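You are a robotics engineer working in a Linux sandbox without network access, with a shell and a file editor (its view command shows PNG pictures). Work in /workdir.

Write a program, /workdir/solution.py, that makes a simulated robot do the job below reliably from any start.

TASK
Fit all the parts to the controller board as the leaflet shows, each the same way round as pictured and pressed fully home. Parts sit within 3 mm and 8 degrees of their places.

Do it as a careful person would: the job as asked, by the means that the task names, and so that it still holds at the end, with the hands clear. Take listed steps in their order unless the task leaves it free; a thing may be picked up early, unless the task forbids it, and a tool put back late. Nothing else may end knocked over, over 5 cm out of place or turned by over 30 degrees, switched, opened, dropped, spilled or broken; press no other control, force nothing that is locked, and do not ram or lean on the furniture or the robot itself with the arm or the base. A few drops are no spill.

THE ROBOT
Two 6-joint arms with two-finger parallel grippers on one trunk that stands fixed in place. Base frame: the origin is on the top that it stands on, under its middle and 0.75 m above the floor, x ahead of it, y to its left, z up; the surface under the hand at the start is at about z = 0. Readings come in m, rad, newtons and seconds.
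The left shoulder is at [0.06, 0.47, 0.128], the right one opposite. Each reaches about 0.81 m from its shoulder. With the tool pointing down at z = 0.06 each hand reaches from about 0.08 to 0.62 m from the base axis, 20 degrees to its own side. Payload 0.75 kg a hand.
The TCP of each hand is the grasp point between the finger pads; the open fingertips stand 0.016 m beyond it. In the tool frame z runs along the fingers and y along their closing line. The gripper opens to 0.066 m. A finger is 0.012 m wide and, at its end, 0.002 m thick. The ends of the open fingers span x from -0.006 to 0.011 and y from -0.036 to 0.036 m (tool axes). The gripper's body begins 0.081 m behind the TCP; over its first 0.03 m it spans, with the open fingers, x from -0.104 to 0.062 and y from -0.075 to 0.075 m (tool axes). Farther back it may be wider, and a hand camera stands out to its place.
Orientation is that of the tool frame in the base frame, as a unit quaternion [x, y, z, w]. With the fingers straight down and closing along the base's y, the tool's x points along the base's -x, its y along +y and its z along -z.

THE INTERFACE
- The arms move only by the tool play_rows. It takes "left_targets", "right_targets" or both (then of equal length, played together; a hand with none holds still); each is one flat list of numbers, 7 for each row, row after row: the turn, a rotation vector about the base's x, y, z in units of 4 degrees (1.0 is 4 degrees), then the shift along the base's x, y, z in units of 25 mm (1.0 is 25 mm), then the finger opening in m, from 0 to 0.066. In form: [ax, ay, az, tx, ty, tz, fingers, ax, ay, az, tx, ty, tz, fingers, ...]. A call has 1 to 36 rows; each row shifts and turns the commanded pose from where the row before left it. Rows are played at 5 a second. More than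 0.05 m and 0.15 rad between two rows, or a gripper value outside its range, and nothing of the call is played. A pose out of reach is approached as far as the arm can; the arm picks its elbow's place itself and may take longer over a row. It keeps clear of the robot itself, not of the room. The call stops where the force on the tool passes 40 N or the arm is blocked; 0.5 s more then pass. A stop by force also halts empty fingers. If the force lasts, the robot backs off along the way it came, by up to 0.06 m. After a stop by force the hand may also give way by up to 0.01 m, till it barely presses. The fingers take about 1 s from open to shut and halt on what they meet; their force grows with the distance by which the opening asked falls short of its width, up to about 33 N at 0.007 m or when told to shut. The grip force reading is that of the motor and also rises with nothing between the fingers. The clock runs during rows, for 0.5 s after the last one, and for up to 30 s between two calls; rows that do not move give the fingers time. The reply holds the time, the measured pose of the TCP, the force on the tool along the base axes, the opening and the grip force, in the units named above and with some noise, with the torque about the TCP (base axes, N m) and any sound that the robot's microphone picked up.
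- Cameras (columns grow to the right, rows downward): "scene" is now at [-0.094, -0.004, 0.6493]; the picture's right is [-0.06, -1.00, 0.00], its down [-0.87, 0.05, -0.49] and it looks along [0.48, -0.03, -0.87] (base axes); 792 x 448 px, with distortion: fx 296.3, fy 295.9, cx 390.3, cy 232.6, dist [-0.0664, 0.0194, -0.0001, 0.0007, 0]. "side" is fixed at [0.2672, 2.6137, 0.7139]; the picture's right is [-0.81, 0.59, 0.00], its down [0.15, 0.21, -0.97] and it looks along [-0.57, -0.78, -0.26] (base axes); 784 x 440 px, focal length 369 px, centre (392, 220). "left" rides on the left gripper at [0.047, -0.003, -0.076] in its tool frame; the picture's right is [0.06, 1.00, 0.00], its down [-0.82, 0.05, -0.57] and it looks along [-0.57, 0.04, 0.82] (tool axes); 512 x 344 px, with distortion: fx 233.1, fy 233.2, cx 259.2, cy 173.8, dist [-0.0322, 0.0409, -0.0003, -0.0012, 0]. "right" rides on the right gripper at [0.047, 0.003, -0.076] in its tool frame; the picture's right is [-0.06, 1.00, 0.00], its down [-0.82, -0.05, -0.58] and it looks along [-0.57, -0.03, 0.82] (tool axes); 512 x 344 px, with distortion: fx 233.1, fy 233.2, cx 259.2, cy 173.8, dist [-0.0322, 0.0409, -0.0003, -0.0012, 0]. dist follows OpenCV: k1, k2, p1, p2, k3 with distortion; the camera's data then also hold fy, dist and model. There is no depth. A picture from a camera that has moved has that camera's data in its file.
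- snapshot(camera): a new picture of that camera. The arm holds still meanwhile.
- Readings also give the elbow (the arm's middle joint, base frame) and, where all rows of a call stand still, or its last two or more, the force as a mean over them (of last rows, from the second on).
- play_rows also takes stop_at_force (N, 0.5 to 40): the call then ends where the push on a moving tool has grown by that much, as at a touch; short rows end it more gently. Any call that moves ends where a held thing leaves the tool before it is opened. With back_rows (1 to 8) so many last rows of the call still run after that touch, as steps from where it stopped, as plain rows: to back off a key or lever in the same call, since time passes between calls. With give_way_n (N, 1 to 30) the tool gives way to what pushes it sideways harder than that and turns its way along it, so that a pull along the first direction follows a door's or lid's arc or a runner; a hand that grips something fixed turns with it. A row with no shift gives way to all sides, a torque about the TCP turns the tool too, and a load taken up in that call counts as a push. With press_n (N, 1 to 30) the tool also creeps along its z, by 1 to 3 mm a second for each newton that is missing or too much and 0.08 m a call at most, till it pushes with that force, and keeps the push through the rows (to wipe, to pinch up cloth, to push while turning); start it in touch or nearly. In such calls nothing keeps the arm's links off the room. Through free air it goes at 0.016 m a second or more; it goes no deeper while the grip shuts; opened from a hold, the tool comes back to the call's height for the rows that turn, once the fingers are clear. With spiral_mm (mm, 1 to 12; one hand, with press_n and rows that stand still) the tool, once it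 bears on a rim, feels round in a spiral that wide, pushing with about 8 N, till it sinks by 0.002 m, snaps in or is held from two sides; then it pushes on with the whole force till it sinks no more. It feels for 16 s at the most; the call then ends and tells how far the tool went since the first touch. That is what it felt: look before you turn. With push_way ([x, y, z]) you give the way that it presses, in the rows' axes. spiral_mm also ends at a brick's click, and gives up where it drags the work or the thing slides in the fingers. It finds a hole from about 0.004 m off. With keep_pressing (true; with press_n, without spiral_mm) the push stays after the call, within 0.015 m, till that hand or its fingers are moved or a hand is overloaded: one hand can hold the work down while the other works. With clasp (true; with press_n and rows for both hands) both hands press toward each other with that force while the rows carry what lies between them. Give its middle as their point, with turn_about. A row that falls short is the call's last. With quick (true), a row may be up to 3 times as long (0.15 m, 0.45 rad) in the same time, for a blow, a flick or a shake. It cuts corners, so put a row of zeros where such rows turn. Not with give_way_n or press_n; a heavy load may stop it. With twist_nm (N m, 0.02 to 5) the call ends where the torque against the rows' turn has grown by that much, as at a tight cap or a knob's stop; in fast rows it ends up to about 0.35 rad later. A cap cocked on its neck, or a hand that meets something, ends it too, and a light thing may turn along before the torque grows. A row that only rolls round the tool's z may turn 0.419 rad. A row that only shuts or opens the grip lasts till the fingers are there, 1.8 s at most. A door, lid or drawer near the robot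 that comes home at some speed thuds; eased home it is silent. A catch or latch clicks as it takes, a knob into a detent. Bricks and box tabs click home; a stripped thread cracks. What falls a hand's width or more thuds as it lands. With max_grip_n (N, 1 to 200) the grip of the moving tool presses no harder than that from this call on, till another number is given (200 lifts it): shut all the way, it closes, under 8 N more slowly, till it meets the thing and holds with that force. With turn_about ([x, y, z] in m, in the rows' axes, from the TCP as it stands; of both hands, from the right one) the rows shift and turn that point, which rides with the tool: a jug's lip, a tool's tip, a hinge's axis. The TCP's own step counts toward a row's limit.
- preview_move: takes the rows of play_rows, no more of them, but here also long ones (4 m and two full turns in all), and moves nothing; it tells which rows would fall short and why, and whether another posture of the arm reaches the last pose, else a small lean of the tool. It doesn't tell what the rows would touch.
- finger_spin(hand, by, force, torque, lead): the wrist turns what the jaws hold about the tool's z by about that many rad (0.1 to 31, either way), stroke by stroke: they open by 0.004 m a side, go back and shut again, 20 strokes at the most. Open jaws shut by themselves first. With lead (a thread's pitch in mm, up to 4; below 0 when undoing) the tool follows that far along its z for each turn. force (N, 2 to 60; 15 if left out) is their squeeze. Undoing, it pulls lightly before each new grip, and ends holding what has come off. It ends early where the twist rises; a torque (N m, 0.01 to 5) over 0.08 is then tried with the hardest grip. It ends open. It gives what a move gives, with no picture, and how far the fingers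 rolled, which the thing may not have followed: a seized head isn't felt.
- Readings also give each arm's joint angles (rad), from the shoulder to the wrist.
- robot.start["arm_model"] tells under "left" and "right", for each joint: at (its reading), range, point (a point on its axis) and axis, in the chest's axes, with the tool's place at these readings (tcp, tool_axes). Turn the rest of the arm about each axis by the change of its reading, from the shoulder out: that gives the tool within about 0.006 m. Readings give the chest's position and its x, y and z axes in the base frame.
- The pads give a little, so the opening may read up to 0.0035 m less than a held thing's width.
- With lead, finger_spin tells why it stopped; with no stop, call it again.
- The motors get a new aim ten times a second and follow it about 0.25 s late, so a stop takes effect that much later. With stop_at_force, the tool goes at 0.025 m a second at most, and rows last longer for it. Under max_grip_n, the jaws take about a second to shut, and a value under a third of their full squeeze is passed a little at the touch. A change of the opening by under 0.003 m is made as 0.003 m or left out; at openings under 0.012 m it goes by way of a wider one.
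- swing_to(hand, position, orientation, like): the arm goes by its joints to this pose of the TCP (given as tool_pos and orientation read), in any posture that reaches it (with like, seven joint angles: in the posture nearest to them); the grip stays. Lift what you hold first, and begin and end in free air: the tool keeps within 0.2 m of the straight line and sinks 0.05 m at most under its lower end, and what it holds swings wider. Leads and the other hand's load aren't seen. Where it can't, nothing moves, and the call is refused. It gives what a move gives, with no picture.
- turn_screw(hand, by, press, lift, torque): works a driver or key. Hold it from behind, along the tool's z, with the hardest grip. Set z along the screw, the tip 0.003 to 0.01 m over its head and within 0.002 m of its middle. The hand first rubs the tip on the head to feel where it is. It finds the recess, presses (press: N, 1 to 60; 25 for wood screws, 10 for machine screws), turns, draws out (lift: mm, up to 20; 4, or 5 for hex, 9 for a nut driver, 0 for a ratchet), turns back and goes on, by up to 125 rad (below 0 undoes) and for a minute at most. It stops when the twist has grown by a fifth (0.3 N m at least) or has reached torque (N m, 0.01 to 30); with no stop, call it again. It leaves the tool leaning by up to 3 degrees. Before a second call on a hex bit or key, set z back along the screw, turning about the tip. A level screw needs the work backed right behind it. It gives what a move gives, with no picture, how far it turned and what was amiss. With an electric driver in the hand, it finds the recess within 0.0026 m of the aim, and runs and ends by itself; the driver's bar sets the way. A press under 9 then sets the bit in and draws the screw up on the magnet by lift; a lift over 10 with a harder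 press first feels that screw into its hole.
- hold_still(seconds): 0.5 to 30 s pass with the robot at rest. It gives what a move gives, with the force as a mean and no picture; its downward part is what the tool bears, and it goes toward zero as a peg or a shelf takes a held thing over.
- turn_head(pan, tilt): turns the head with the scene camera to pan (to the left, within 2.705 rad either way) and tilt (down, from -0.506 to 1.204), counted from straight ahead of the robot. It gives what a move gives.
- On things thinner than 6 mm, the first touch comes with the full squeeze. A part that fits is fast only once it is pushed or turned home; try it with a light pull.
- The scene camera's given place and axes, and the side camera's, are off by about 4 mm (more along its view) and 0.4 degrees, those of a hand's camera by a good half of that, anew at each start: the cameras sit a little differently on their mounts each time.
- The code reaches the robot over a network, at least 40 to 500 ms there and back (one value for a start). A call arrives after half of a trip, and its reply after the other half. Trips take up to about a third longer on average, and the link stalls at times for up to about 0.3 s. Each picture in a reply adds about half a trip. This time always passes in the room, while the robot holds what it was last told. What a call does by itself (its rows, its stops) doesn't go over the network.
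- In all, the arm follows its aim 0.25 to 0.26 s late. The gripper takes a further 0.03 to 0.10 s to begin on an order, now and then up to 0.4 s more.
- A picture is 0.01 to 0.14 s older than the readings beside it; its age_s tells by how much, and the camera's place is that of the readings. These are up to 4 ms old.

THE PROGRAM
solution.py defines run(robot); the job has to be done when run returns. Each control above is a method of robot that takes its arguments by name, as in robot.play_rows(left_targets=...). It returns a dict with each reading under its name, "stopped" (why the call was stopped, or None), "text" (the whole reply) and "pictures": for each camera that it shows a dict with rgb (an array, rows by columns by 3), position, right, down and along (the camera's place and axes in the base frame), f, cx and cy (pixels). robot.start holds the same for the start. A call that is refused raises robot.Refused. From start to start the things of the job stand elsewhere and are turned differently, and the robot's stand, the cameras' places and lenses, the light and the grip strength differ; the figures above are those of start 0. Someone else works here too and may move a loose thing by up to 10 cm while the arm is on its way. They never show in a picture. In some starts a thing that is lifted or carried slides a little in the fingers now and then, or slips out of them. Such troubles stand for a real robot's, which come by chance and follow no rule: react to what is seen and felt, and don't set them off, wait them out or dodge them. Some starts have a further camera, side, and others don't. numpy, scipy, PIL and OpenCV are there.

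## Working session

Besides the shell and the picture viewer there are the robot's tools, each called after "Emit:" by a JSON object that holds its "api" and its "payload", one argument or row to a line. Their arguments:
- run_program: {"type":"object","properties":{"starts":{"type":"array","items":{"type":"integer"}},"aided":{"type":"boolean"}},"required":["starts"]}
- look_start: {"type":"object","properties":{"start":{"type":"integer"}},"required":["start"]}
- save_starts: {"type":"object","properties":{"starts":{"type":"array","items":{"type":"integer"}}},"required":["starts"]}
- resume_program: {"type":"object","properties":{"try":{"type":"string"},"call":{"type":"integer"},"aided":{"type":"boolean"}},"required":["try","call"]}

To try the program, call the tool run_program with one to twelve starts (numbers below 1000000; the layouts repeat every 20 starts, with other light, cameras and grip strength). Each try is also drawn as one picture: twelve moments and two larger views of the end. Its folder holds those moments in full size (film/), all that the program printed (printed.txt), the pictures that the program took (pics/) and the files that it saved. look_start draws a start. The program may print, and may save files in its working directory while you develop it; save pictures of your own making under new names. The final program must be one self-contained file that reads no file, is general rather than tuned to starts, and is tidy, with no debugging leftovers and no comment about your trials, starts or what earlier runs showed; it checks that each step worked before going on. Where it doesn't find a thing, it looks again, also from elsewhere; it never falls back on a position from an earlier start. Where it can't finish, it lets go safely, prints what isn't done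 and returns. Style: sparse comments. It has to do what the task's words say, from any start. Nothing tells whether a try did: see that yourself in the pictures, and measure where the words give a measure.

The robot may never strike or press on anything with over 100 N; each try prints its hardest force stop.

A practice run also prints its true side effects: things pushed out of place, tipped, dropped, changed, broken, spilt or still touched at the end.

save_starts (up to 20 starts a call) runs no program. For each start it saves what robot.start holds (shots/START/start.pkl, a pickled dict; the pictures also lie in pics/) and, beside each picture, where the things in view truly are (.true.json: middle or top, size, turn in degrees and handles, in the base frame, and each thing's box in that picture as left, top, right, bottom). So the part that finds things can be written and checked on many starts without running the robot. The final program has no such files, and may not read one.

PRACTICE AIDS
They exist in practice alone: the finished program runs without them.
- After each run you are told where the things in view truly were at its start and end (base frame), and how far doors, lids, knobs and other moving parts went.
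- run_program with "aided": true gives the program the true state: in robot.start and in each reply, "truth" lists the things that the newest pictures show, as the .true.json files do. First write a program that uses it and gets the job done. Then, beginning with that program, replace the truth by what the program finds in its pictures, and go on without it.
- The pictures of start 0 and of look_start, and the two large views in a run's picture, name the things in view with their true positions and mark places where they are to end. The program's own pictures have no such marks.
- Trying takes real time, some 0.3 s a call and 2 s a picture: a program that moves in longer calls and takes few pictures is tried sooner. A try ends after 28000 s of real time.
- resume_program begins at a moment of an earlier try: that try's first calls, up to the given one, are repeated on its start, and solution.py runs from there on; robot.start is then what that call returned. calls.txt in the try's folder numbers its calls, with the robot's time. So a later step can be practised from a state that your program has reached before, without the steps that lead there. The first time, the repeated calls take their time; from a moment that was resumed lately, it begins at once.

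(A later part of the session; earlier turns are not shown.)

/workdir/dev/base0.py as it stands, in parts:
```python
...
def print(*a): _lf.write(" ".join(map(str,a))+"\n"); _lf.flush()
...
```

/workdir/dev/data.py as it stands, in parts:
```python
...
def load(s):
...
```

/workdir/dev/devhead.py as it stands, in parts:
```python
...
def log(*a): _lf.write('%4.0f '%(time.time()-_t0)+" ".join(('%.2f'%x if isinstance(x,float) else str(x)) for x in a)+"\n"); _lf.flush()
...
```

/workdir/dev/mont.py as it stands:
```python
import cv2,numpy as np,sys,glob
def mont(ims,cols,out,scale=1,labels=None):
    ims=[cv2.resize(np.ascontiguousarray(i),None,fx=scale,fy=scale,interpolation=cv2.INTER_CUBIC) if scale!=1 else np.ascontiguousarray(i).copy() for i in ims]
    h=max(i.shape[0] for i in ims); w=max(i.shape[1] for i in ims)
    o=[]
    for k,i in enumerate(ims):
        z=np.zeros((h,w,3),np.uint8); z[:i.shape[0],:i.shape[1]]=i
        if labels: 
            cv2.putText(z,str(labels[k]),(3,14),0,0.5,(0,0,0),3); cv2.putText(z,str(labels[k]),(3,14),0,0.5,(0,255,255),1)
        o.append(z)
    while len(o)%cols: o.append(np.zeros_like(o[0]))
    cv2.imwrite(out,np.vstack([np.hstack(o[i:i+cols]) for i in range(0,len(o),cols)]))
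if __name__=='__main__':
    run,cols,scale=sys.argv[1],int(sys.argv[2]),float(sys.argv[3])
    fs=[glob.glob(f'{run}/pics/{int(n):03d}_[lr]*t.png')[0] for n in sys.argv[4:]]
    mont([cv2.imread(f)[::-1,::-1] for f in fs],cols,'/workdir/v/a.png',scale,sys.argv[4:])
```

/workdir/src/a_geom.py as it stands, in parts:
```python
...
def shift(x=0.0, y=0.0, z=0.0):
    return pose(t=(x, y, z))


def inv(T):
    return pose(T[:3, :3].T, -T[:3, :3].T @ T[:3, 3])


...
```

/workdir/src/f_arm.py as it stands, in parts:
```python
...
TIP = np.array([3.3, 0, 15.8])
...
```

View /workdir/v/a.png

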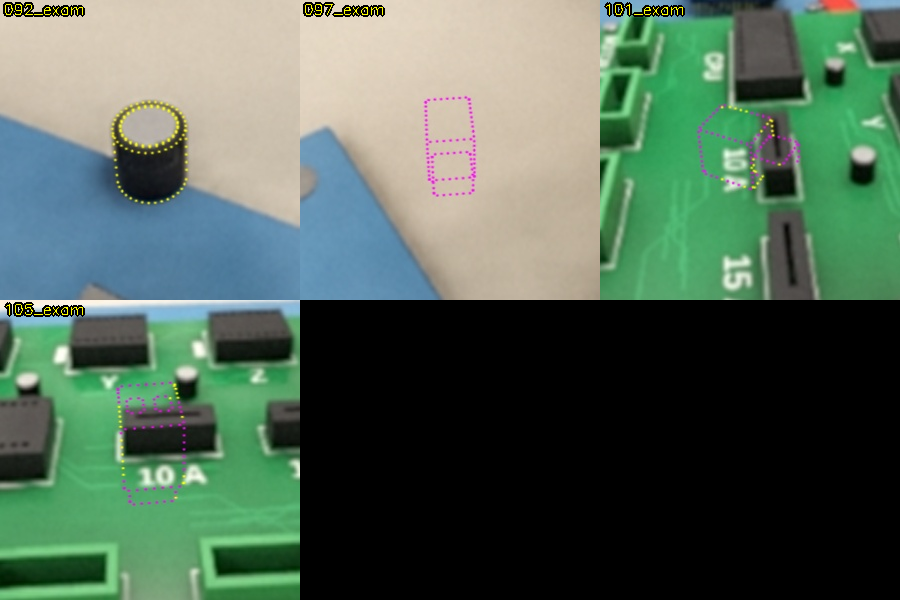

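```bash
cd /workdir && sed -n 166,200p runs/032_start30/log.txt | cut -c1-150; echo; grep -n -B14 "latch" runs/032_start38/log.txt | cut -c1-150; echo; grep -hE "TROUBLE" runs/03[12]_start*/log.txt | sed -E 's/^ *[0-9]+ //; s/ call [0-9]+//' | cut -c1-60 | sort | uniq -c | sort -rn
```

```text
2291   seen 0.76 kit 0.69 moved [ 0.9  0.4 -0.3] | err [0.4 0.1 0.3] yaw 121/121 tilt 90/90
2291   label 0.86 0.50
2296   gripped 17.50 of 19.00 miss [ 0.1  0.6  0.5 -1.1 -0.7  1. ]
2310   in hand 0.47  0.47 [ 0.   0.1 -0.  -0.3 -0.  -0.2] | err [0.4 0.5 0.5] yaw 1/1 tilt 0/1
2331   put 0.37 True moved [-0.   0.   1.6 -0.1  1.3 -0. ] | err [ 0.3  1.9 -1.6] yaw 1/2 tilt 0/15
2346   examine ['red fuse'] [169.4 -45.5  15.4] 2 red fuse q 0.42 share 0.73 face 5 | err [ 1.5 -0.3  0.2] yaw 4/2 tilt 11/15
2346 PLAN ('red fuse', -5, 0) [170.5 -46.4  17.2] face 5 cost 0.01 right (1, 1, 0, 10, 0) None call 392
2354   seen 0.55 kit 0.63 moved [-0.6  0.3  0. ] | err [0.8 0.  0.2] yaw 2/2 tilt 12/15
2354   label 0.82 0.66
2361   gripped 3.60 of 4.00 miss [ 0.2 -0.2  0.   1.   0.3  0.7]
2375   in hand 0.49  0.49 [-0.   0.   0.   0.1  0.1 -0. ] | err [-0.5  0.6  0.1] yaw -0/0 tilt 0/3
2383     peck [0.  2.4] -> [0.7 3.4 2. ] F -0
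2390     peck [0.  2.4] -> [0.9 2.  0.2] F 7
2392     touch 0.55 was [0.9 2.1 0.3] now [1.  1.8 0. ] | err [ 0.1  0.  -0.1] yaw -0/0 tilt 0/3 board [-0.1  0.1  0.1]
2402     peck [0. 0.] -> [-1.2 -0.8 -0.8] F 5
2406       press 10 [-1.  -0.3 -1.2] [-7.  4. 16.]
2411       press 14 [ 0.4 -0.4 -2.7] [-5.  2. 20.]
2414       press 18 [ 2.9 -0.4 -6.2] [-3.  1. 19.]
2418       press 22 [ 3.4 -0.3 -6.6] [-0. -1. 26.]
2423       press 26 [ 3.4 -0.2 -6.7] [-10.   5.  33.]
2426       call 411 play_rows STOP stopped in row 4 (right hand): the force on the tool passed its limit at 40 N (the readings are from after the stop
2426       press 30 [ 3.8  0.  -6.2] [ 6. -4. -1.]
2426 TROUBLE doesn't latch call 411
2432   in hand 0.38  0.38 [-0.   0.   0.1  0.2  0.1  0. ] | err [ 2.2  1.2 -2.9] yaw 1/1 tilt 2/22
2440   in hand 0.47  0.47 [-0.   0.   0.  -0.1  0.  -0.1] | err [ 2.5  0.6 -2.6] yaw -0/0 tilt 1/23
2453   put 0.45 True moved [ 0.   0.  -1.8 -0.  -0.6  0. ] | err [ 2.1 -0.1 -2.5] yaw -2/0 tilt 0/51
2479   examine ['red fuse'] [171.1 -45.6  15.4] 2 red fuse q 0.32 share 0.61 face 5 | err [ 2.6  1.3 -2.1] yaw 0/0 tilt 8/51
2479 PLAN ('red fuse', -5, 0) [171.6 -44.8  15.9] face 5 cost 0.01 right (1, 1, 0, 10, 0) None call 423
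2497   seen 0.32 kit 0.62 moved [-0.   0.1 -0. ] | err [ 2.6  1.4 -2.1] yaw 1/0 tilt 8/51
2497   label 0.36 0.41
2503   gripped 3.60 of 4.00 miss [ 0.2 -0.1 -0.  -0.5  0.1 -1.2]
2518   in hand 0.15 SLID 0.40 [ 0.3 18.  -0.1 -2.4 -0.1 -1.5] | err [ 4.1  0.7 -1.6] yaw -0/-1 tilt 18/53
2518 TROUBLE has shifted in the fingers call 433
2523   in hand 0.36 SLID 0.48 [ 0.2 -1.5  0.   0.9 -0.  -3.2] | err [3.9 1.  2.4] yaw -0/-1 tilt 16/52
2536   in hand 0.36 SLID 0.47 [0.2 7.1 0.  0.1 0.1 1.5] | err [-2.3  0.3  1.6] yaw -179/-180 tilt 8/37

265-3062     peck [-0.3  0.5] -> [0.4 0.  1.5] F 15
266-3072     peck [-0.5 -0.1] -> [-2.   0.2  1.6] F 16
267-3081     peck [-0.5 -0.1] -> [-0.9  0.2  1.5] F 14
268-3089     peck [0.  2.4] -> [1.3 2.7 3.6] F 3
269-3097     peck [0.  2.4] -> [-0.2  3.2  3.2] F 13
270-3099     touch 0.32 was [-0.5  3.1  3.2] now [-1.8  3.2  0. ] | err [ 0.1 -0.1 -0.9] yaw 0/0 tilt 1/7 board [-0.1 -0.  -0.2]
271-3108     peck [0. 0.] -> [-0.9 -0.  -1.8] F 9
272-3112       press 10 [-0.8 -0.1 -2. ] [ 2.  1. 17.]
273-3116       press 14 [-0.1  0.1 -2.9] [ 0. -1. 21.]
274-3120       press 18 [ 1.2 -0.1 -4.2] [ 5.  3. 23.]
275-3125       press 22 [ 1.7  0.1 -4.8] [ 3.  0. 26.]
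276-3130       press 26 [ 3.4  0.1 -6.8] [10.  4. 31.]
277-3134       call 607 play_rows STOP stopped in row 4 (left hand): the force on the tool passed its limit at 40 N (the readings are from after the s
278-3134       press 30 [ 3.8  0.1 -7. ] [-5. -3. -2.]
279:3134 TROUBLE doesn't latch call 607

     20 TROUBLE the fingers can't get at it
     16 TROUBLE no free way
     10 TROUBLE isn't held as it should be
      9 TROUBLE can't be grasped
      6 TROUBLE has gone
      4 TROUBLE isn't where it was
      2 TROUBLE doesn't latch
      1 TROUBLE won't go in
      1 TROUBLE was missed by the fingers
      1 TROUBLE stopped in row 3 (left hand): the force on the tool 
      1 TROUBLE isn't to be found
      1 TROUBLE has shifted in the fingers
```

```bash
cd /workdir && python3 - <<'EOF'
import glob,re,numpy as np
np.set_printoptions(precision=1,suppress=True,linewidth=200)
num=lambda s:np.array([float(x) for x in re.findall(r'-?\d+\.?\d*',s)])
rows=[]
for f in sorted(glob.glob('runs/03[012]_start*/log.txt')):
    L=open(f).read().split('\n'); name=None; seq=[]; last=None
    def flush(ok):
        global seq
        if seq: rows.append((f[5:16],name,ok,last,seq))
        seq=[]
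    snap=False
    for l in L:
        if 'PLAN' in l: flush(False); name=l.split("'")[1]
        elif 'peck' in l: flush(False); last=num(l.split('->')[1].split('F')[0])
        elif 'heard' in l and 'snap' in l: snap=True
        elif ' press ' in l:
            v=num(l.split('press')[1]); seq.append(v)
            if snap: flush(True); snap=False
        elif 'DONE' in l: snap=False
        elif 'TROUBLE' in l or 'touch' in l: flush(False)
import collections
ok=[r for r in rows if r[2]]; bad=[r for r in rows if not r[2]]
print(len(ok),len(bad))
by=collections.defaultdict(list)
for r in ok: by[r[1]].append((max(np.hypot(*v[1:3]) for v in r[4][:-1] or [np.zeros(3)]), r[4][-1][0]))
for k,v in by.items(): v=np.array(v); print(k,len(v),'lat before snap',np.percentile(v[:,0],[50,90,100]),'force',np.percentile(v[:,1],[0,50,90,100]))
for r in ok:
    if max(np.hypot(*v[1:3]) for v in r[4][:-1] or [np.zeros(3)])>1.8 or r[4][-1][0]>=26: print('OK ',r[0],r[1],r[3],*[v[:4] for v in r[4]])
for r in bad:
    if len(r[4])>2: print('BAD',r[0],r[1],r[3],*[v[:4] for v in r[4]])
print(collections.Counter(len(r[4]) for r in bad))
EOF
```

```text
275 90
processor 24 lat before snap [0.7 0.9 1.3] force [14. 14. 18. 22.]
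driver 64 lat before snap [0.4 0.6 1.1] force [10. 14. 18. 22.]
relay 43 lat before snap [0.5 0.8 0.9] force [14. 18. 22. 30.]
red fuse 21 lat before snap [0.5 0.9 1.2] force [10. 14. 18. 18.]
blue fuse 21 lat before snap [0.4 0.7 1.2] force [14. 14. 18. 18.]
terminal 64 lat before snap [0.3 0.7 1.2] force [10. 16. 18. 22.]
knob 20 lat before snap [0.7 1.  1.4] force [14. 14. 18. 18.]
power 18 lat before snap [0.4 0.6 0.8] force [14. 18. 22. 22.]
OK  032_start38 relay [ 0.5  0.2 -0.7] [10.   0.8  0.2 -1.8] [14.   0.8  0.2 -1.9] [18.   0.7 -0.1 -3.1] [22.   0.7  0.  -4.3] [26.   0.8 -0.1 -4.7] [30.   1.2 -0.3 -8.8]
BAD 030_start2/ processor [-0.1 -1.  -0.8] [10.   0.  -1.1 -1.1] [14.   0.1 -1.  -1.3] [18.   0.  -0.3 -2.8] [22.   0.2  0.5 -4.9] [26.   0.   0.9 -6.9] [30.   0.5  0.5 -6.8]
BAD 030_start2/ processor [-1.  -1.6 -0.6] [10.  -0.7 -2.  -1.1] [14.  -0.7 -2.2 -1.8] [18.  -0.5 -1.8 -2.6] [22.  -0.4 -2.  -3.3] [26.  -0.5 -1.7 -4.5] [30.  -0.6 -1.7 -4.7]
BAD 030_start2/ processor [-0.9  0.3 -2.8] [10.  -0.8  0.2 -3.9] [14.  -0.3 -0.1 -5.6] [18.  -0.3 -0.1 -5.5] [22.  -0.3 -0.3 -5.6] [26.  -0.4 -0.3 -5.5] [30.  -0.3 -0.4 -5.4] [34.  -0.6 -0.4 -5.2]
BAD 030_start2/ driver [ 1.   0.8 -0.3] [10.   0.9  1.1 -0.8] [14.   0.7  2.2 -2.9] [18.   0.8  3.2 -6.1] [22.   0.8  3.9 -9. ] [26.   1.   3.7 -9.1]
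BAD 030_start8/ driver [-0.4 -0.6 -0.8] [10.  -0.8 -0.7 -1.8] [14.  -0.7 -0.1 -2.5] [18.  -1.   0.7 -4.5] [22.  -0.8  1.7 -7.8] [26.  -0.4  1.7 -8. ]
BAD 030_start9/ relay [ 1.4  1.  -1.3] [10.   1.4  1.1 -1.4] [14.   1.3  1.1 -1.4] [18.   1.2  1.1 -1.5]
BAD 030_start9/ relay [ 1.   1.1 -1.4] [10.   0.9  1.1 -1.4] [14.   0.9  1.1 -1.5] [18.   0.8  1.  -1.4]
BAD 030_start9/ relay [ 0.8  1.1 -1.5] [10.   0.8  1.  -1.5] [14.   0.8  1.1 -1.5] [18.   0.6  1.  -1.5]
BAD 030_start9/ relay [ 0.6  4.  -0.7] [10.   0.8  3.9 -1.4] [14.   0.8  3.9 -1.4] [18.   0.6  3.9 -1.4]
BAD 030_start9/ relay [-0.2  1.4 -1.1] [10.  -0.3  1.4 -1.5] [14.  -0.3  1.3 -1.5] [18.  -0.5  1.4 -1.4]
BAD 030_start9/ relay [-0.8  0.1 -1.4] [10.  -0.8  0.1 -1.4] [14.  -0.8 -0.  -1.4] [18.  -0.9 -0.1 -1.5]
BAD 030_start9/ relay [ 0.1  0.4 -1. ] [10.  -0.1  0.5 -1.4] [14.  -0.2  0.5 -1.4] [18.  -0.2  0.5 -1.4]
BAD 030_start9/ red fuse [ 2.9 -0.2 -8.6] [ 10.    5.5  -2.  -15.4] [ 14.    5.7  -2.1 -15.6] [ 18.    6.   -2.3 -15.6] [ 22.    6.2  -2.2 -17.1] [ 26.    6.4  -2.5 -17.8] [ 30.    6.5  -2.1 -19.5]
BAD 030_start9/ terminal [ 0.1 -0.4 -2.5] [ 14.  -12.8  -3.7 -22.1] [ 18.  -13.2  -3.8 -22.6] [ 22.  -13.6  -3.6 -22.9] [ 26.  -13.9  -3.7 -23.1] [ 30.  -14.3  -3.6 -23.3] [ 34.  -14.6  -3.4 -22.7]
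BAD 030_start9/ terminal [ 0.5 -0.7 -1.5] [10.   0.1 -0.9 -1.9] [14.  -0.3 -1.2 -2.2] [18.  -1.4 -2.2 -2.6] [22.  -2.  -2.5 -2.5] [26.  -2.7 -3.1 -3.1] [30.  -3.6 -5.1 -3.9] [34.  -4.8 -6.2 -4.2]
BAD 030_start9/ terminal [-0.1 -0.4 -2.2] [10.  -0.8 -0.8 -3.6] [14.  -1.9 -0.1 -4. ] [ 18.  -11.9  -3.  -18.1] [ 22.  -12.4  -3.4 -19.2] [ 26.  -12.8  -3.6 -19.6] [ 30.  -13.4  -3.9 -19.9] [ 34.  -13.8  -3.6 -19.7]
BAD 030_start9/ terminal [-0.6 -0.9 -4. ] [ 10.   -5.6  -3.  -12.4] [ 14.  -11.2  -5.7 -21. ] [ 18.  -11.1  -5.5 -21.3] [ 22.  -11.2  -5.4 -21.6] [ 26.  -11.5  -5.1 -21.8] [ 30.  -11.7  -4.9 -21.9] [ 34.  -11.7  -4.3 -21.3]
BAD 030_start9/ terminal [-0.6  0.1 -3.7] [ 10.   -5.4  -2.6 -14.3] [ 14.   -7.3  -3.7 -20.2] [ 18.   -7.1  -3.5 -20.4] [ 22.   -7.3  -3.9 -21. ] [ 26.   -7.3  -3.9 -21.4] [ 30.   -7.4  -3.7 -20.8]
BAD 030_start9/ knob [-0.4  1.  -1. ] [10.  -0.1  1.6 -2.8] [14.   0.2  0.9 -3.5] [18.   0.7 -1.2 -5.7] [ 22.    3.5  -1.7 -13.7] [ 26.    3.7  -1.8 -13.9] [ 30.    3.6  -1.5 -14.2]
BAD 032_start30 red fuse [-1.2 -0.8 -0.8] [10.  -1.  -0.3 -1.2] [14.   0.4 -0.4 -2.7] [18.   2.9 -0.4 -6.2] [22.   3.4 -0.3 -6.6] [26.   3.4 -0.2 -6.7] [30.   3.8  0.  -6.2]
BAD 032_start38 terminal [-0.9 -0.  -1.8] [10.  -0.8 -0.1 -2. ] [14.  -0.1  0.1 -2.9] [18.   1.2 -0.1 -4.2] [22.   1.7  0.1 -4.8] [26.   3.4  0.1 -6.8] [30.   3.8  0.1 -7. ]
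Counter({1: 61, 2: 8, 6: 8, 3: 7, 7: 4, 5: 2})
```

```bash
cd /workdir && for f in runs/03[12]_start*/log.txt; do if grep -q "isn't held" $f; then echo "== $f"; grep -B5 -A2 "isn't held" $f | cut -c1-165; fi; done
```

```text
== runs/031_start2/log.txt
 358   examine ['power'] [132.  68.  13.] 2 power q 0.62 share 0.70 face 0 | err [ 0.7  0.9 -0.5] yaw 108/-107 tilt 90/90
 358 PLAN ('processor', -55, 0) [-330.2   22.3    7.6] face 5 cost 0.11 left (0, 1, 0, 10, 0) None call 99
 363   seen 0.55 kit 0.61 moved [ 0.3  0.2 -0. ] | err [ 0.1  0.6 -0.5] yaw -151/-152 tilt 1/0
 368   gripped 42.90 of 44.00 miss [ 0.2 -0.2  0.6  0.2  1.   0.5]
 370       call 107 play_rows STOP stopped in row 4 (left hand): the held thing left the tool; the commanded pose is now the measured one
 370 TROUBLE isn't held as it should be call 107
 384   examine ['processor'] [-331.6   19.8   35.6] 2 processor q 0.51 share 0.46 face 5 | err [ 0.5  1.  -1.3] yaw -150/-150 tilt 0/0
 385 PLAN ('processor', -55, 0) [-343.5   16.9    6.7] face 5 cost 0.11 left (0, 1, 0, 10, 0) None call 113
 390   seen 0.55 kit 0.61 moved [0.2 0.2 0.1] | err [ 0.7  1.2 -1.2] yaw -150/-150 tilt 2/0
 393   gripped 42.90 of 44.00 miss [-0.   0.   0.  -0.7 -0.1 -1.1]
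 422   in hand 0.47  0.47 [ 0.4 -0.2 -1.2  0.8  0.5  1.8] | err [-2.7  0.5  6.2] yaw 1/0 tilt 1/1
 427       call 124 play_rows STOP stopped in row 1 (left hand): the held thing left the tool; the commanded pose is now the measured one
 427 TROUBLE isn't held as it should be call 124
 459   examine ['processor'] [-54.6   2.7  48.2] 2 processor q 0.53 share 0.65 face 5 | err [-0.9  0.2  0.7] yaw 0/0 tilt 10/10
 459 PLAN ('processor', -55, 0) [-60.9   0.1  36.7] face 5 cost 0.37 right (1, 1, 0, 10, 0) None call 130
--
1031       press 18 [ 0.4 -0.4 -8. ] [-8.  6. 19.]
1036   DONE relay True 0.52 [ 0.7  0.4  0.2  0.  -0.   0.3] | err [-0.9  0.7  0.3] yaw -1/0 tilt 0/0
1039 PLAN ('red fuse', -5, 0) [-308.6  -13.7    2.1] face 3 cost 2.30 left (0, 1, -90, 10, 0) [ -72.5 -153.5    2.4] call 400
1047   seen 0.59 kit 0.51 moved [ 0.1 -0.   0. ] | err [-0.5  0.4  0.1] yaw 38/38 tilt 90/90
1052   gripped 0.00 of 19.00 miss [-0.3  0.  -0.4  0.6 -0.7  0.2]
1052 TROUBLE isn't held as it should be call 407
1067   examine ['red fuse'] [-308.4  -13.7    2.1] 2 red fuse q 0.59 share 0.68 face 3 | err [-0.7  0.5  0.4] yaw 38/38 tilt 90/90
1071 PLAN ('red fuse', -5, 0) [-308.7  -13.6    2.4] face 3 cost 2.35 left (0, -1, -90, 10, 0) [ -72.6 -153.5    2.4] call 414
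1080   seen 0.62 kit 0.61 moved [-0.1 -0.1 -0.2] | err [-0.7  0.5  0.2] yaw 38/38 tilt 90/90
1087   gripped 0.00 of 19.00 miss [ 0.3  0.   0.  -0.3 -0.1 -1.2]
1087 TROUBLE isn't held as it should be call 419
1105   examine ['red fuse'] [-308.9  -13.8    2.2] 2 red fuse q 0.61 share 0.70 face 3 | err [-0.8 -0.  -0. ] yaw 39/38 tilt 90/90
1108 PLAN ('red fuse', -5, 0) [-306.8  -12.1    2. ] face 3 cost 2.36 left (0, -1, -114, 10, 0) [   2.3 -153.5    2.4] call 425
--
1224   put 0.33 False moved [ 3.3 -0.3 -0.5  0.2  0.4 -0.4] | err [ 1.3 -1.3  0.1] yaw 180/-180 tilt 3/25
1237   examine ['red fuse'] [170.1   8.4  15.4] 2 red fuse q 0.48 share 0.72 face 5 | err [ 0.7  0.7 -0.9] yaw 0/-180 tilt 21/25
1238 PLAN ('red fuse', -5, 0) [169.7  10.6  14.1] face 5 cost 0.01 right (1, 1, 0, 10, 0) None call 460
1248   seen 0.35 kit 0.50 moved [ 0.2 -0.1  0. ] | err [ 0.9  0.6 -0.8] yaw 180/-180 tilt 21/25
1255   gripped 13.90 of 4.00 miss [ 0.3  0.1  0.2  0.3 -0.2 -0.9]
1256 TROUBLE isn't held as it should be call 465
1278   examine ['red fuse'] [169.9   9.2  13.8] 2 red fuse q 0.51 share 0.70 face 5 | err [ 1.2  0.1 -0.7] yaw 179/-180 tilt 24/25
1278 PLAN ('red fuse', -5, 0) [170.2  10.   14.3] face 5 cost 0.01 right (1, -1, 0, 10, 0) None call 471
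== runs/031_start7/log.txt
 510   in hand 0.62  0.62 [ 0.3 -0.  -0.7 -0.1 -0.3  0.1] | err [-1.3  0.8  0.2] yaw -149/-148 tilt 1/2
 523   put 0.60 True moved [-0.1  0.1  0.4 -0.2  0.1  0.1] | err [-1.1  0.1 -0.2] yaw -150/-149 tilt 0/0
 523 PLAN ('processor', -55, 0) [-242.1 -153.     7.8] face 5 cost 0.11 left (0, 1, 0, 10, 0) None call 142
 527   seen 0.53 kit 0.65 moved [ 0.4 -0.1 -0. ] | err [-0.7  0.  -0.3] yaw -149/-149 tilt 1/0
 531   gripped 42.80 of 44.00 miss [0.4 0.  0.  0.6 1.2 1. ]
 541 TROUBLE isn't held as it should be call 150
 544   in hand 0.09 SLID 0.40 [ 2.2 -4.3 -2.5 -0.3  2.8  2.4] | err [-0.4  0.3  1.4] yaw 3/0 tilt 5/8
 551   in hand 0.54  0.54 [ 0.2  0.1  0.4 -0.5  0.1  0.8] | err [-1.6 -0.1 -0.4] yaw -151/-152 tilt 1/7
--
1352   put 0.32 True moved [-0.   0.  -0.2  0.4 -0.2 -0. ] | err [0.3 2.  0.4] yaw -0/0 tilt 0/25
1365   examine ['red fuse'] [171.  -43.8  15.4] 2 red fuse q 0.44 share 0.76 face 5 | err [ 0.4 -0.5 -0.3] yaw -1/0 tilt 20/25
1365 PLAN ('red fuse', -5, 0) [171.4 -46.6  14.7] face 5 cost 0.01 right (1, 1, 0, 10, 0) None call 479
1374   seen 0.39 kit 0.61 moved [0.2 0.1 0.1] | err [ 0.6 -0.4 -0.2] yaw -0/0 tilt 20/25
1380   gripped 13.90 of 4.00 miss [ 0.2 -0.   0.2  0.6  0.6 -1.8]
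1380 TROUBLE isn't held as it should be call 484
1409   examine ['red fuse'] [171.6 -44.8  14.5] 2 red fuse q 0.49 share 0.80 face 5 | err [ 0.7  0.2 -0.4] yaw 180/0 tilt 23/25
1410 PLAN ('red fuse', -5, 0) [171.7 -45.9  14.6] face 5 cost 0.01 right (1, -1, 0, 10, 0) None call 491
1419   seen 0.36 kit 0.51 moved [-0.1 -0.1  0.1] | err [ 0.6  0.1 -0.4] yaw -1/0 tilt 23/25
1426   gripped 13.90 of 4.00 miss [ 0.1 -0.   0.6  1.1 -0.4 -1.7]
1426 TROUBLE isn't held as it should be call 496
1447   examine ['red fuse'] [171.6 -45.2  14.2] 2 red fuse q 0.49 share 0.72 face 5 | err [ 0.  -0.4 -0.8] yaw 0/0 tilt 20/25
1447 PLAN ('red fuse', -5, 0) [171.  -46.5  14.2] face 5 cost 1.13 right (1, 1, 0, 5, 0) None call 502
== runs/032_start29/log.txt
 630 PLAN ('processor', -55, 0) [-266.4    1.6   15.8] face 5 cost 0.01 left (0, -1, 0, 10, 0) None call 111
 641   seen 0.48 kit 0.66 moved [ 0.3 -0.2  0.1] | err [-1.  -0.5 -0.1] yaw 26/26 tilt 8/8
 641   ways 128.88 67.92
 653   gripped 43.00 of 44.00 miss [ 0.2 -0.1  0.2  0.2 -0.6  0.6]
 668       call 121 play_rows STOP stopped in row 2 (left hand): the held thing left the tool; the commanded pose is now the measured one
 668 TROUBLE isn't held as it should be call 121
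 696   examine ['processor'] [-54.    0.9  55. ] 2 processor q 0.54 share 0.65 face 5 | err [-0.8  0.2  0.1] yaw 0/-1 tilt 8/9
 697 PLAN ('processor', -55, 0) [-51.8   0.1  36.1] face 5 cost 0.24 left (0, 1, 0, 10, 0) None call 127
== runs/032_start31/log.txt
 791   examine ['power'] [174.  33.  13.] 2 power q 0.56 share 0.70 face 0 | err [ 0.5  0.7 -0.7] yaw 141/19 tilt 90/90
 791 PLAN ('processor', -55, 0) [-136.1  100.    14.3] face 5 cost 0.06 left (0, -1, 0, 10, 0) None call 121
 809   seen 0.51 kit 0.54 moved [-0.1  0.4  0.6] | err [-0.2  0.5  1. ] yaw 98/98 tilt 1/0
 809   ways 126.92 49.01
 829   gripped 42.80 of 44.00 miss [ 0.4 -0.3 -0.1  2.2  2.4  1.8]
 834 TROUBLE isn't held as it should be call 131
 841   in hand 0.25 SLID 0.43 [-2.8 -0.3  0.8  0.7 -2.7  1.4] | err [-0.1  0.3  1.8] yaw 98/99 tilt 2/4
 864   in hand 0.62  0.62 [ 0.   0.1  0.2 -0.1 -0.1  0.2] | err [-1.2 -0.1 -0.1] yaw -90/-90 tilt 1/2
```

```bash
cd /workdir && cat dev/lib.py | head -20; cat > dev/t43.py <<'EOF'
from t34 import *
import re,collections
out=collections.defaultdict(list)
for run in sorted(glob.glob('/workdir/runs/03[12]_start*')):
    for f in sorted(glob.glob(run+'/ck_*.pkl'),key=lambda s:int(s.split('_')[-1][:-4])):
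        d=pickle.load(open(f,'rb'))
        if d['load']:
            side,k,g,G=d['load']; name=d['parts'][k]['name']; tip=inv(G)@shift(*TIP)
            out[name,g['axis']].append(tip[2,3])
            if name=='processor': print(run[-11:],g['key'],tip[:3,3].round(1),[round(h['width'],1) for h in d['hands'] if h['side']==side])
for k,v in out.items(): print(k,len(v),np.percentile(v,[0,10,50,90,100]).round(1))
EOF
cd dev && OMP_NUM_THREADS=1 python3 t43.py; cd ..; grep -h -A4 "PLAN ('processor" runs/03[12]_start*/log.txt | grep gripped | cut -c1-90
```

```text
import sys,pickle,glob,time,json; sys.path.insert(0,'/workdir/dev')
for f in sorted(glob.glob('/workdir/src/*.py')): exec(compile(open(f).read(),f,'exec'))
from mont import mont
np.set_printoptions(precision=2,suppress=True,linewidth=170)
def tp(r,h): return pose(Rotation.from_quat(r[h+'_orientation']).as_matrix(),np.array(r[h+'_tool_pos'])*1000)
def overlay(v,bodies,chosen,s=2,crop=None,mask=False,gamma=1):
    im=(255*(cv2.resize(v.rgb,None,fx=s,fy=s,interpolation=cv2.INTER_CUBIC).clip(0,255)/255)**gamma).astype(np.uint8)[...,::-1].copy()
    if mask: im[cv2.resize(v.clear,None,fx=s,fy=s,interpolation=cv2.INTER_NEAREST)==0,2]=160
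    if chosen:
        E=Edges(v,bodies,chosen,learn=True,most=3000)
        if E.count:
            tg,w=E.match(E.P,2); uv=v.project(E.P); w=w*np.exp(-(tg-np.sum(uv*E.normal,1))**2)
            for i,u in enumerate(uv): cv2.circle(im,tuple(((u+.5)*s*16-8).astype(int)),12,(0,255,255) if w[i]>.15 else (255,0,255),-1,cv2.LINE_AA,4)
    if crop is not None:
        u=(v.project(np.array(crop[0],float))+.5)*s; im=cv2.getRectSubPix(im,(int(crop[1]*s),)*2,tuple(map(float,u)))
    return im[::-1,::-1]
FM=pickle.load(open('/workdir/dev/finger.pkl','rb'))[3]
def replay(run,pics,verbose=True,opening=66):
    """pics: list of (hand,picture); returns located views"""
    st={h:json.load(open(f'{run}/pics/000_{h}.json')) for h in FM}
/031_start0 (0, 1, 0, 10, 0) [ 0.2 -0.5  0.1] [42.9]
/031_start1 (0, 1, 0, 10, 0) [ 0.4 -1.6  0.2] [42.9]
031_start14 (0, -1, 0, 10, 0) [0.5 0.  0.7] [43.0]
031_start16 (0, 1, 0, 10, 0) [0.2 0.2 0.2] [42.9]
/031_start2 (0, 1, 0, 10, 0) [-0.5 -1.1  1.9] [42.6]
/031_start2 (1, 1, 0, 10, 0) [ 0.5 -0.1  0.9] [17.4]
/031_start3 (0, 1, 0, 10, 0) [ 0.2  0.4 -0. ] [42.9]
/031_start6 (0, -1, 0, 10, 0) [ 0.5 -1.9 -0.7] [43.0]
/031_start7 (0, 1, 0, 10, 0) [ 0.2 -0.6  0.9] [42.8]
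032_start24 (0, 1, 0, 10, 0) [ 0.4 -0.8  0.3] [42.9]
032_start25 (0, 1, 0, 10, 0) [ 0.4 -1.4  0.4] [42.9]
032_start28 (0, 1, 0, 10, 0) [ 0.2 -1.6 -0.1] [42.8]
032_start29 (0, 1, 0, 10, 0) [ 0.3 -0.7  0.5] [43.0]
032_start30 (0, 1, 0, 10, 0) [ 0.5 -0.6  1.2] [43.0]
032_start31 (0, -1, 0, 10, 0) [ 0.5 -0.1  0.6] [42.8]
032_start32 (0, 1, 0, 10, 0) [ 0.2 -0.7  0.2] [42.8]
032_start33 (0, 1, 0, 10, 0) [ 0.4 -2.2  0.1] [43.0]
032_start35 (0, 1, 0, 10, 0) [0.4 0.1 0.2] [43.0]
032_start37 (0, 1, 0, 10, 0) [0.3 0.1 1.8] [43.1]
032_start38 (0, 1, 0, 10, 0) [ 0.4 -0.8  0.4] [43.0]
032_start39 (0, 1, 0, 10, 0) [ 0.3 -1.2  1. ] [42.8]
('processor', 0) 20 [-0.7 -0.   0.4  1.3  1.9]
('driver', 0) 56 [-0.1  0.8  1.8  2.8  4.1]
('relay', 1) 26 [ 8.1  8.9  9.9 10.4 11. ]
('relay', 0) 12 [ 7.1  8.5  9.3 10.4 10.5]
('red fuse', 1) 20 [4.3 5.4 6.5 7.8 8.2]
('blue fuse', 1) 19 [3.8 5.4 6.3 7.  8.5]
('terminal', 1) 49 [3.7 4.6 5.4 6.3 6.9]
('terminal', 0) 10 [3.  4.3 5.3 6.2 6.5]
('power', 0) 9 [2.1 4.2 5.4 6.1 6.6]
('knob', 1) 8 [5.  5.2 6.5 7.  7.8]
('knob', 0) 10 [4.7 5.2 6.3 6.9 7.4]
('power', 1) 9 [4.7 4.8 5.2 6.  6.2]
('processor', 1) 1 [0.9 0.9 0.9 0.9 0.9]
 354   gripped 42.90 of 44.00 miss [-0.1 -0.1  0.2  1.8 -1.6  0.1]
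 391   gripped 42.90 of 44.00 miss [ 0.2 -0.  -0.1 -0.6  0.7 -0.5]
 456   gripped 42.90 of 44.00 miss [ 0.2 -0.2  0.2  0.3  0.3 -0.4]
 466   gripped 42.90 of 44.00 miss [-0.2  0.2 -0.8 -0.1 -1.1 -0.9]
 385   gripped 43.00 of 44.00 miss [-0.2 -0.   0.2 -0.5  0.8  0.3]
 467   gripped 43.00 of 44.00 miss [-0.1  0.  -0.2  0.2  0.4  0.2]
 610   gripped 43.00 of 44.00 miss [-0.2  0.4 -0.1 -0.8  1.1  0.3]
 357   gripped 42.90 of 44.00 miss [ 0.  -0.1  0.1  0.1  0.3 -0.2]
 418   gripped 42.90 of 44.00 miss [-0.1  0.5  0.3  0.6  2.7  0.2]
 457   gripped 42.90 of 44.00 miss [-0.  -0.1  0.1  0.1 -0.3  0.2]
 499   gripped 42.90 of 44.00 miss [ 0.1 -0.1  0.   0.2 -1.1 -0.4]
 368   gripped 42.90 of 44.00 miss [ 0.2 -0.2  0.6  0.2  1.   0.5]
 393   gripped 42.90 of 44.00 miss [-0.   0.   0.  -0.7 -0.1 -1.1]
 472   gripped 17.40 of 18.40 miss [ 0.2 -0.2  0.2  0.4 -0.1 -0.8]
 344   gripped 42.90 of 44.00 miss [ 0.   0.1 -0.2 -0.1 -1.1 -1.4]
 356   gripped 43.00 of 44.00 miss [-0.7  0.2 -0.1 -1.6 -2.6 -1.3]
 392   gripped 43.00 of 44.00 miss [-0.  -0.1 -0.1 -1.2  1.4 -0.2]
 500   gripped 43.00 of 44.00 miss [ 0.1  0.3 -0.2 -0.1 -1.3 -1.4]
 531   gripped 42.80 of 44.00 miss [0.4 0.  0.  0.6 1.2 1. ]
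 565   gripped 42.80 of 44.00 miss [-0.3  0.1  0.3 -0.2  0.   0.2]
 554   gripped 42.90 of 44.00 miss [-0.5  0.1  0.3 -0.3 -1.  -0.5]
 601   gripped 42.90 of 44.00 miss [ 0.1 -0.6  0.5  0.4 -0.   0.1]
 573   gripped 42.80 of 44.00 miss [-0.2 -0.2  0.4 -1.  -0.3 -1.3]
 653   gripped 43.00 of 44.00 miss [ 0.2 -0.1  0.2  0.2 -0.6  0.6]
 729   gripped 43.00 of 44.00 miss [ 0.  -0.2 -0.3  0.1 -0.4 -0.1]
 649   gripped 43.00 of 44.00 miss [-0.2 -0.2 -0.   1.3 -0.7  1.2]
 829   gripped 42.80 of 44.00 miss [ 0.4 -0.3 -0.1  2.2  2.4  1.8]
 925   gripped 42.80 of 44.00 miss [-0.2 -0.  -0.1 -1.3 -0.2 -0.4]
 632   gripped 42.80 of 44.00 miss [-0.  -0.   0.2 -0.1  0.1 -0.9]
 590   gripped 43.00 of 44.00 miss [-0.3  0.4 -0.4  0.8 -2.4 -0.3]
 576   gripped 43.00 of 44.00 miss [-0.4  0.3  0.3 -0.3  0.1 -0.3]
 582   gripped 43.10 of 44.00 miss [-0.   0.3  0.3  1.4 -0.1  0.9]
 603   gripped 43.00 of 44.00 miss [-0.5  0.4  0.2 -0.9 -1.2 -0.3]
 897   gripped 42.80 of 44.00 miss [0.3 0.2 0.1 0.  1.  0.5]
```

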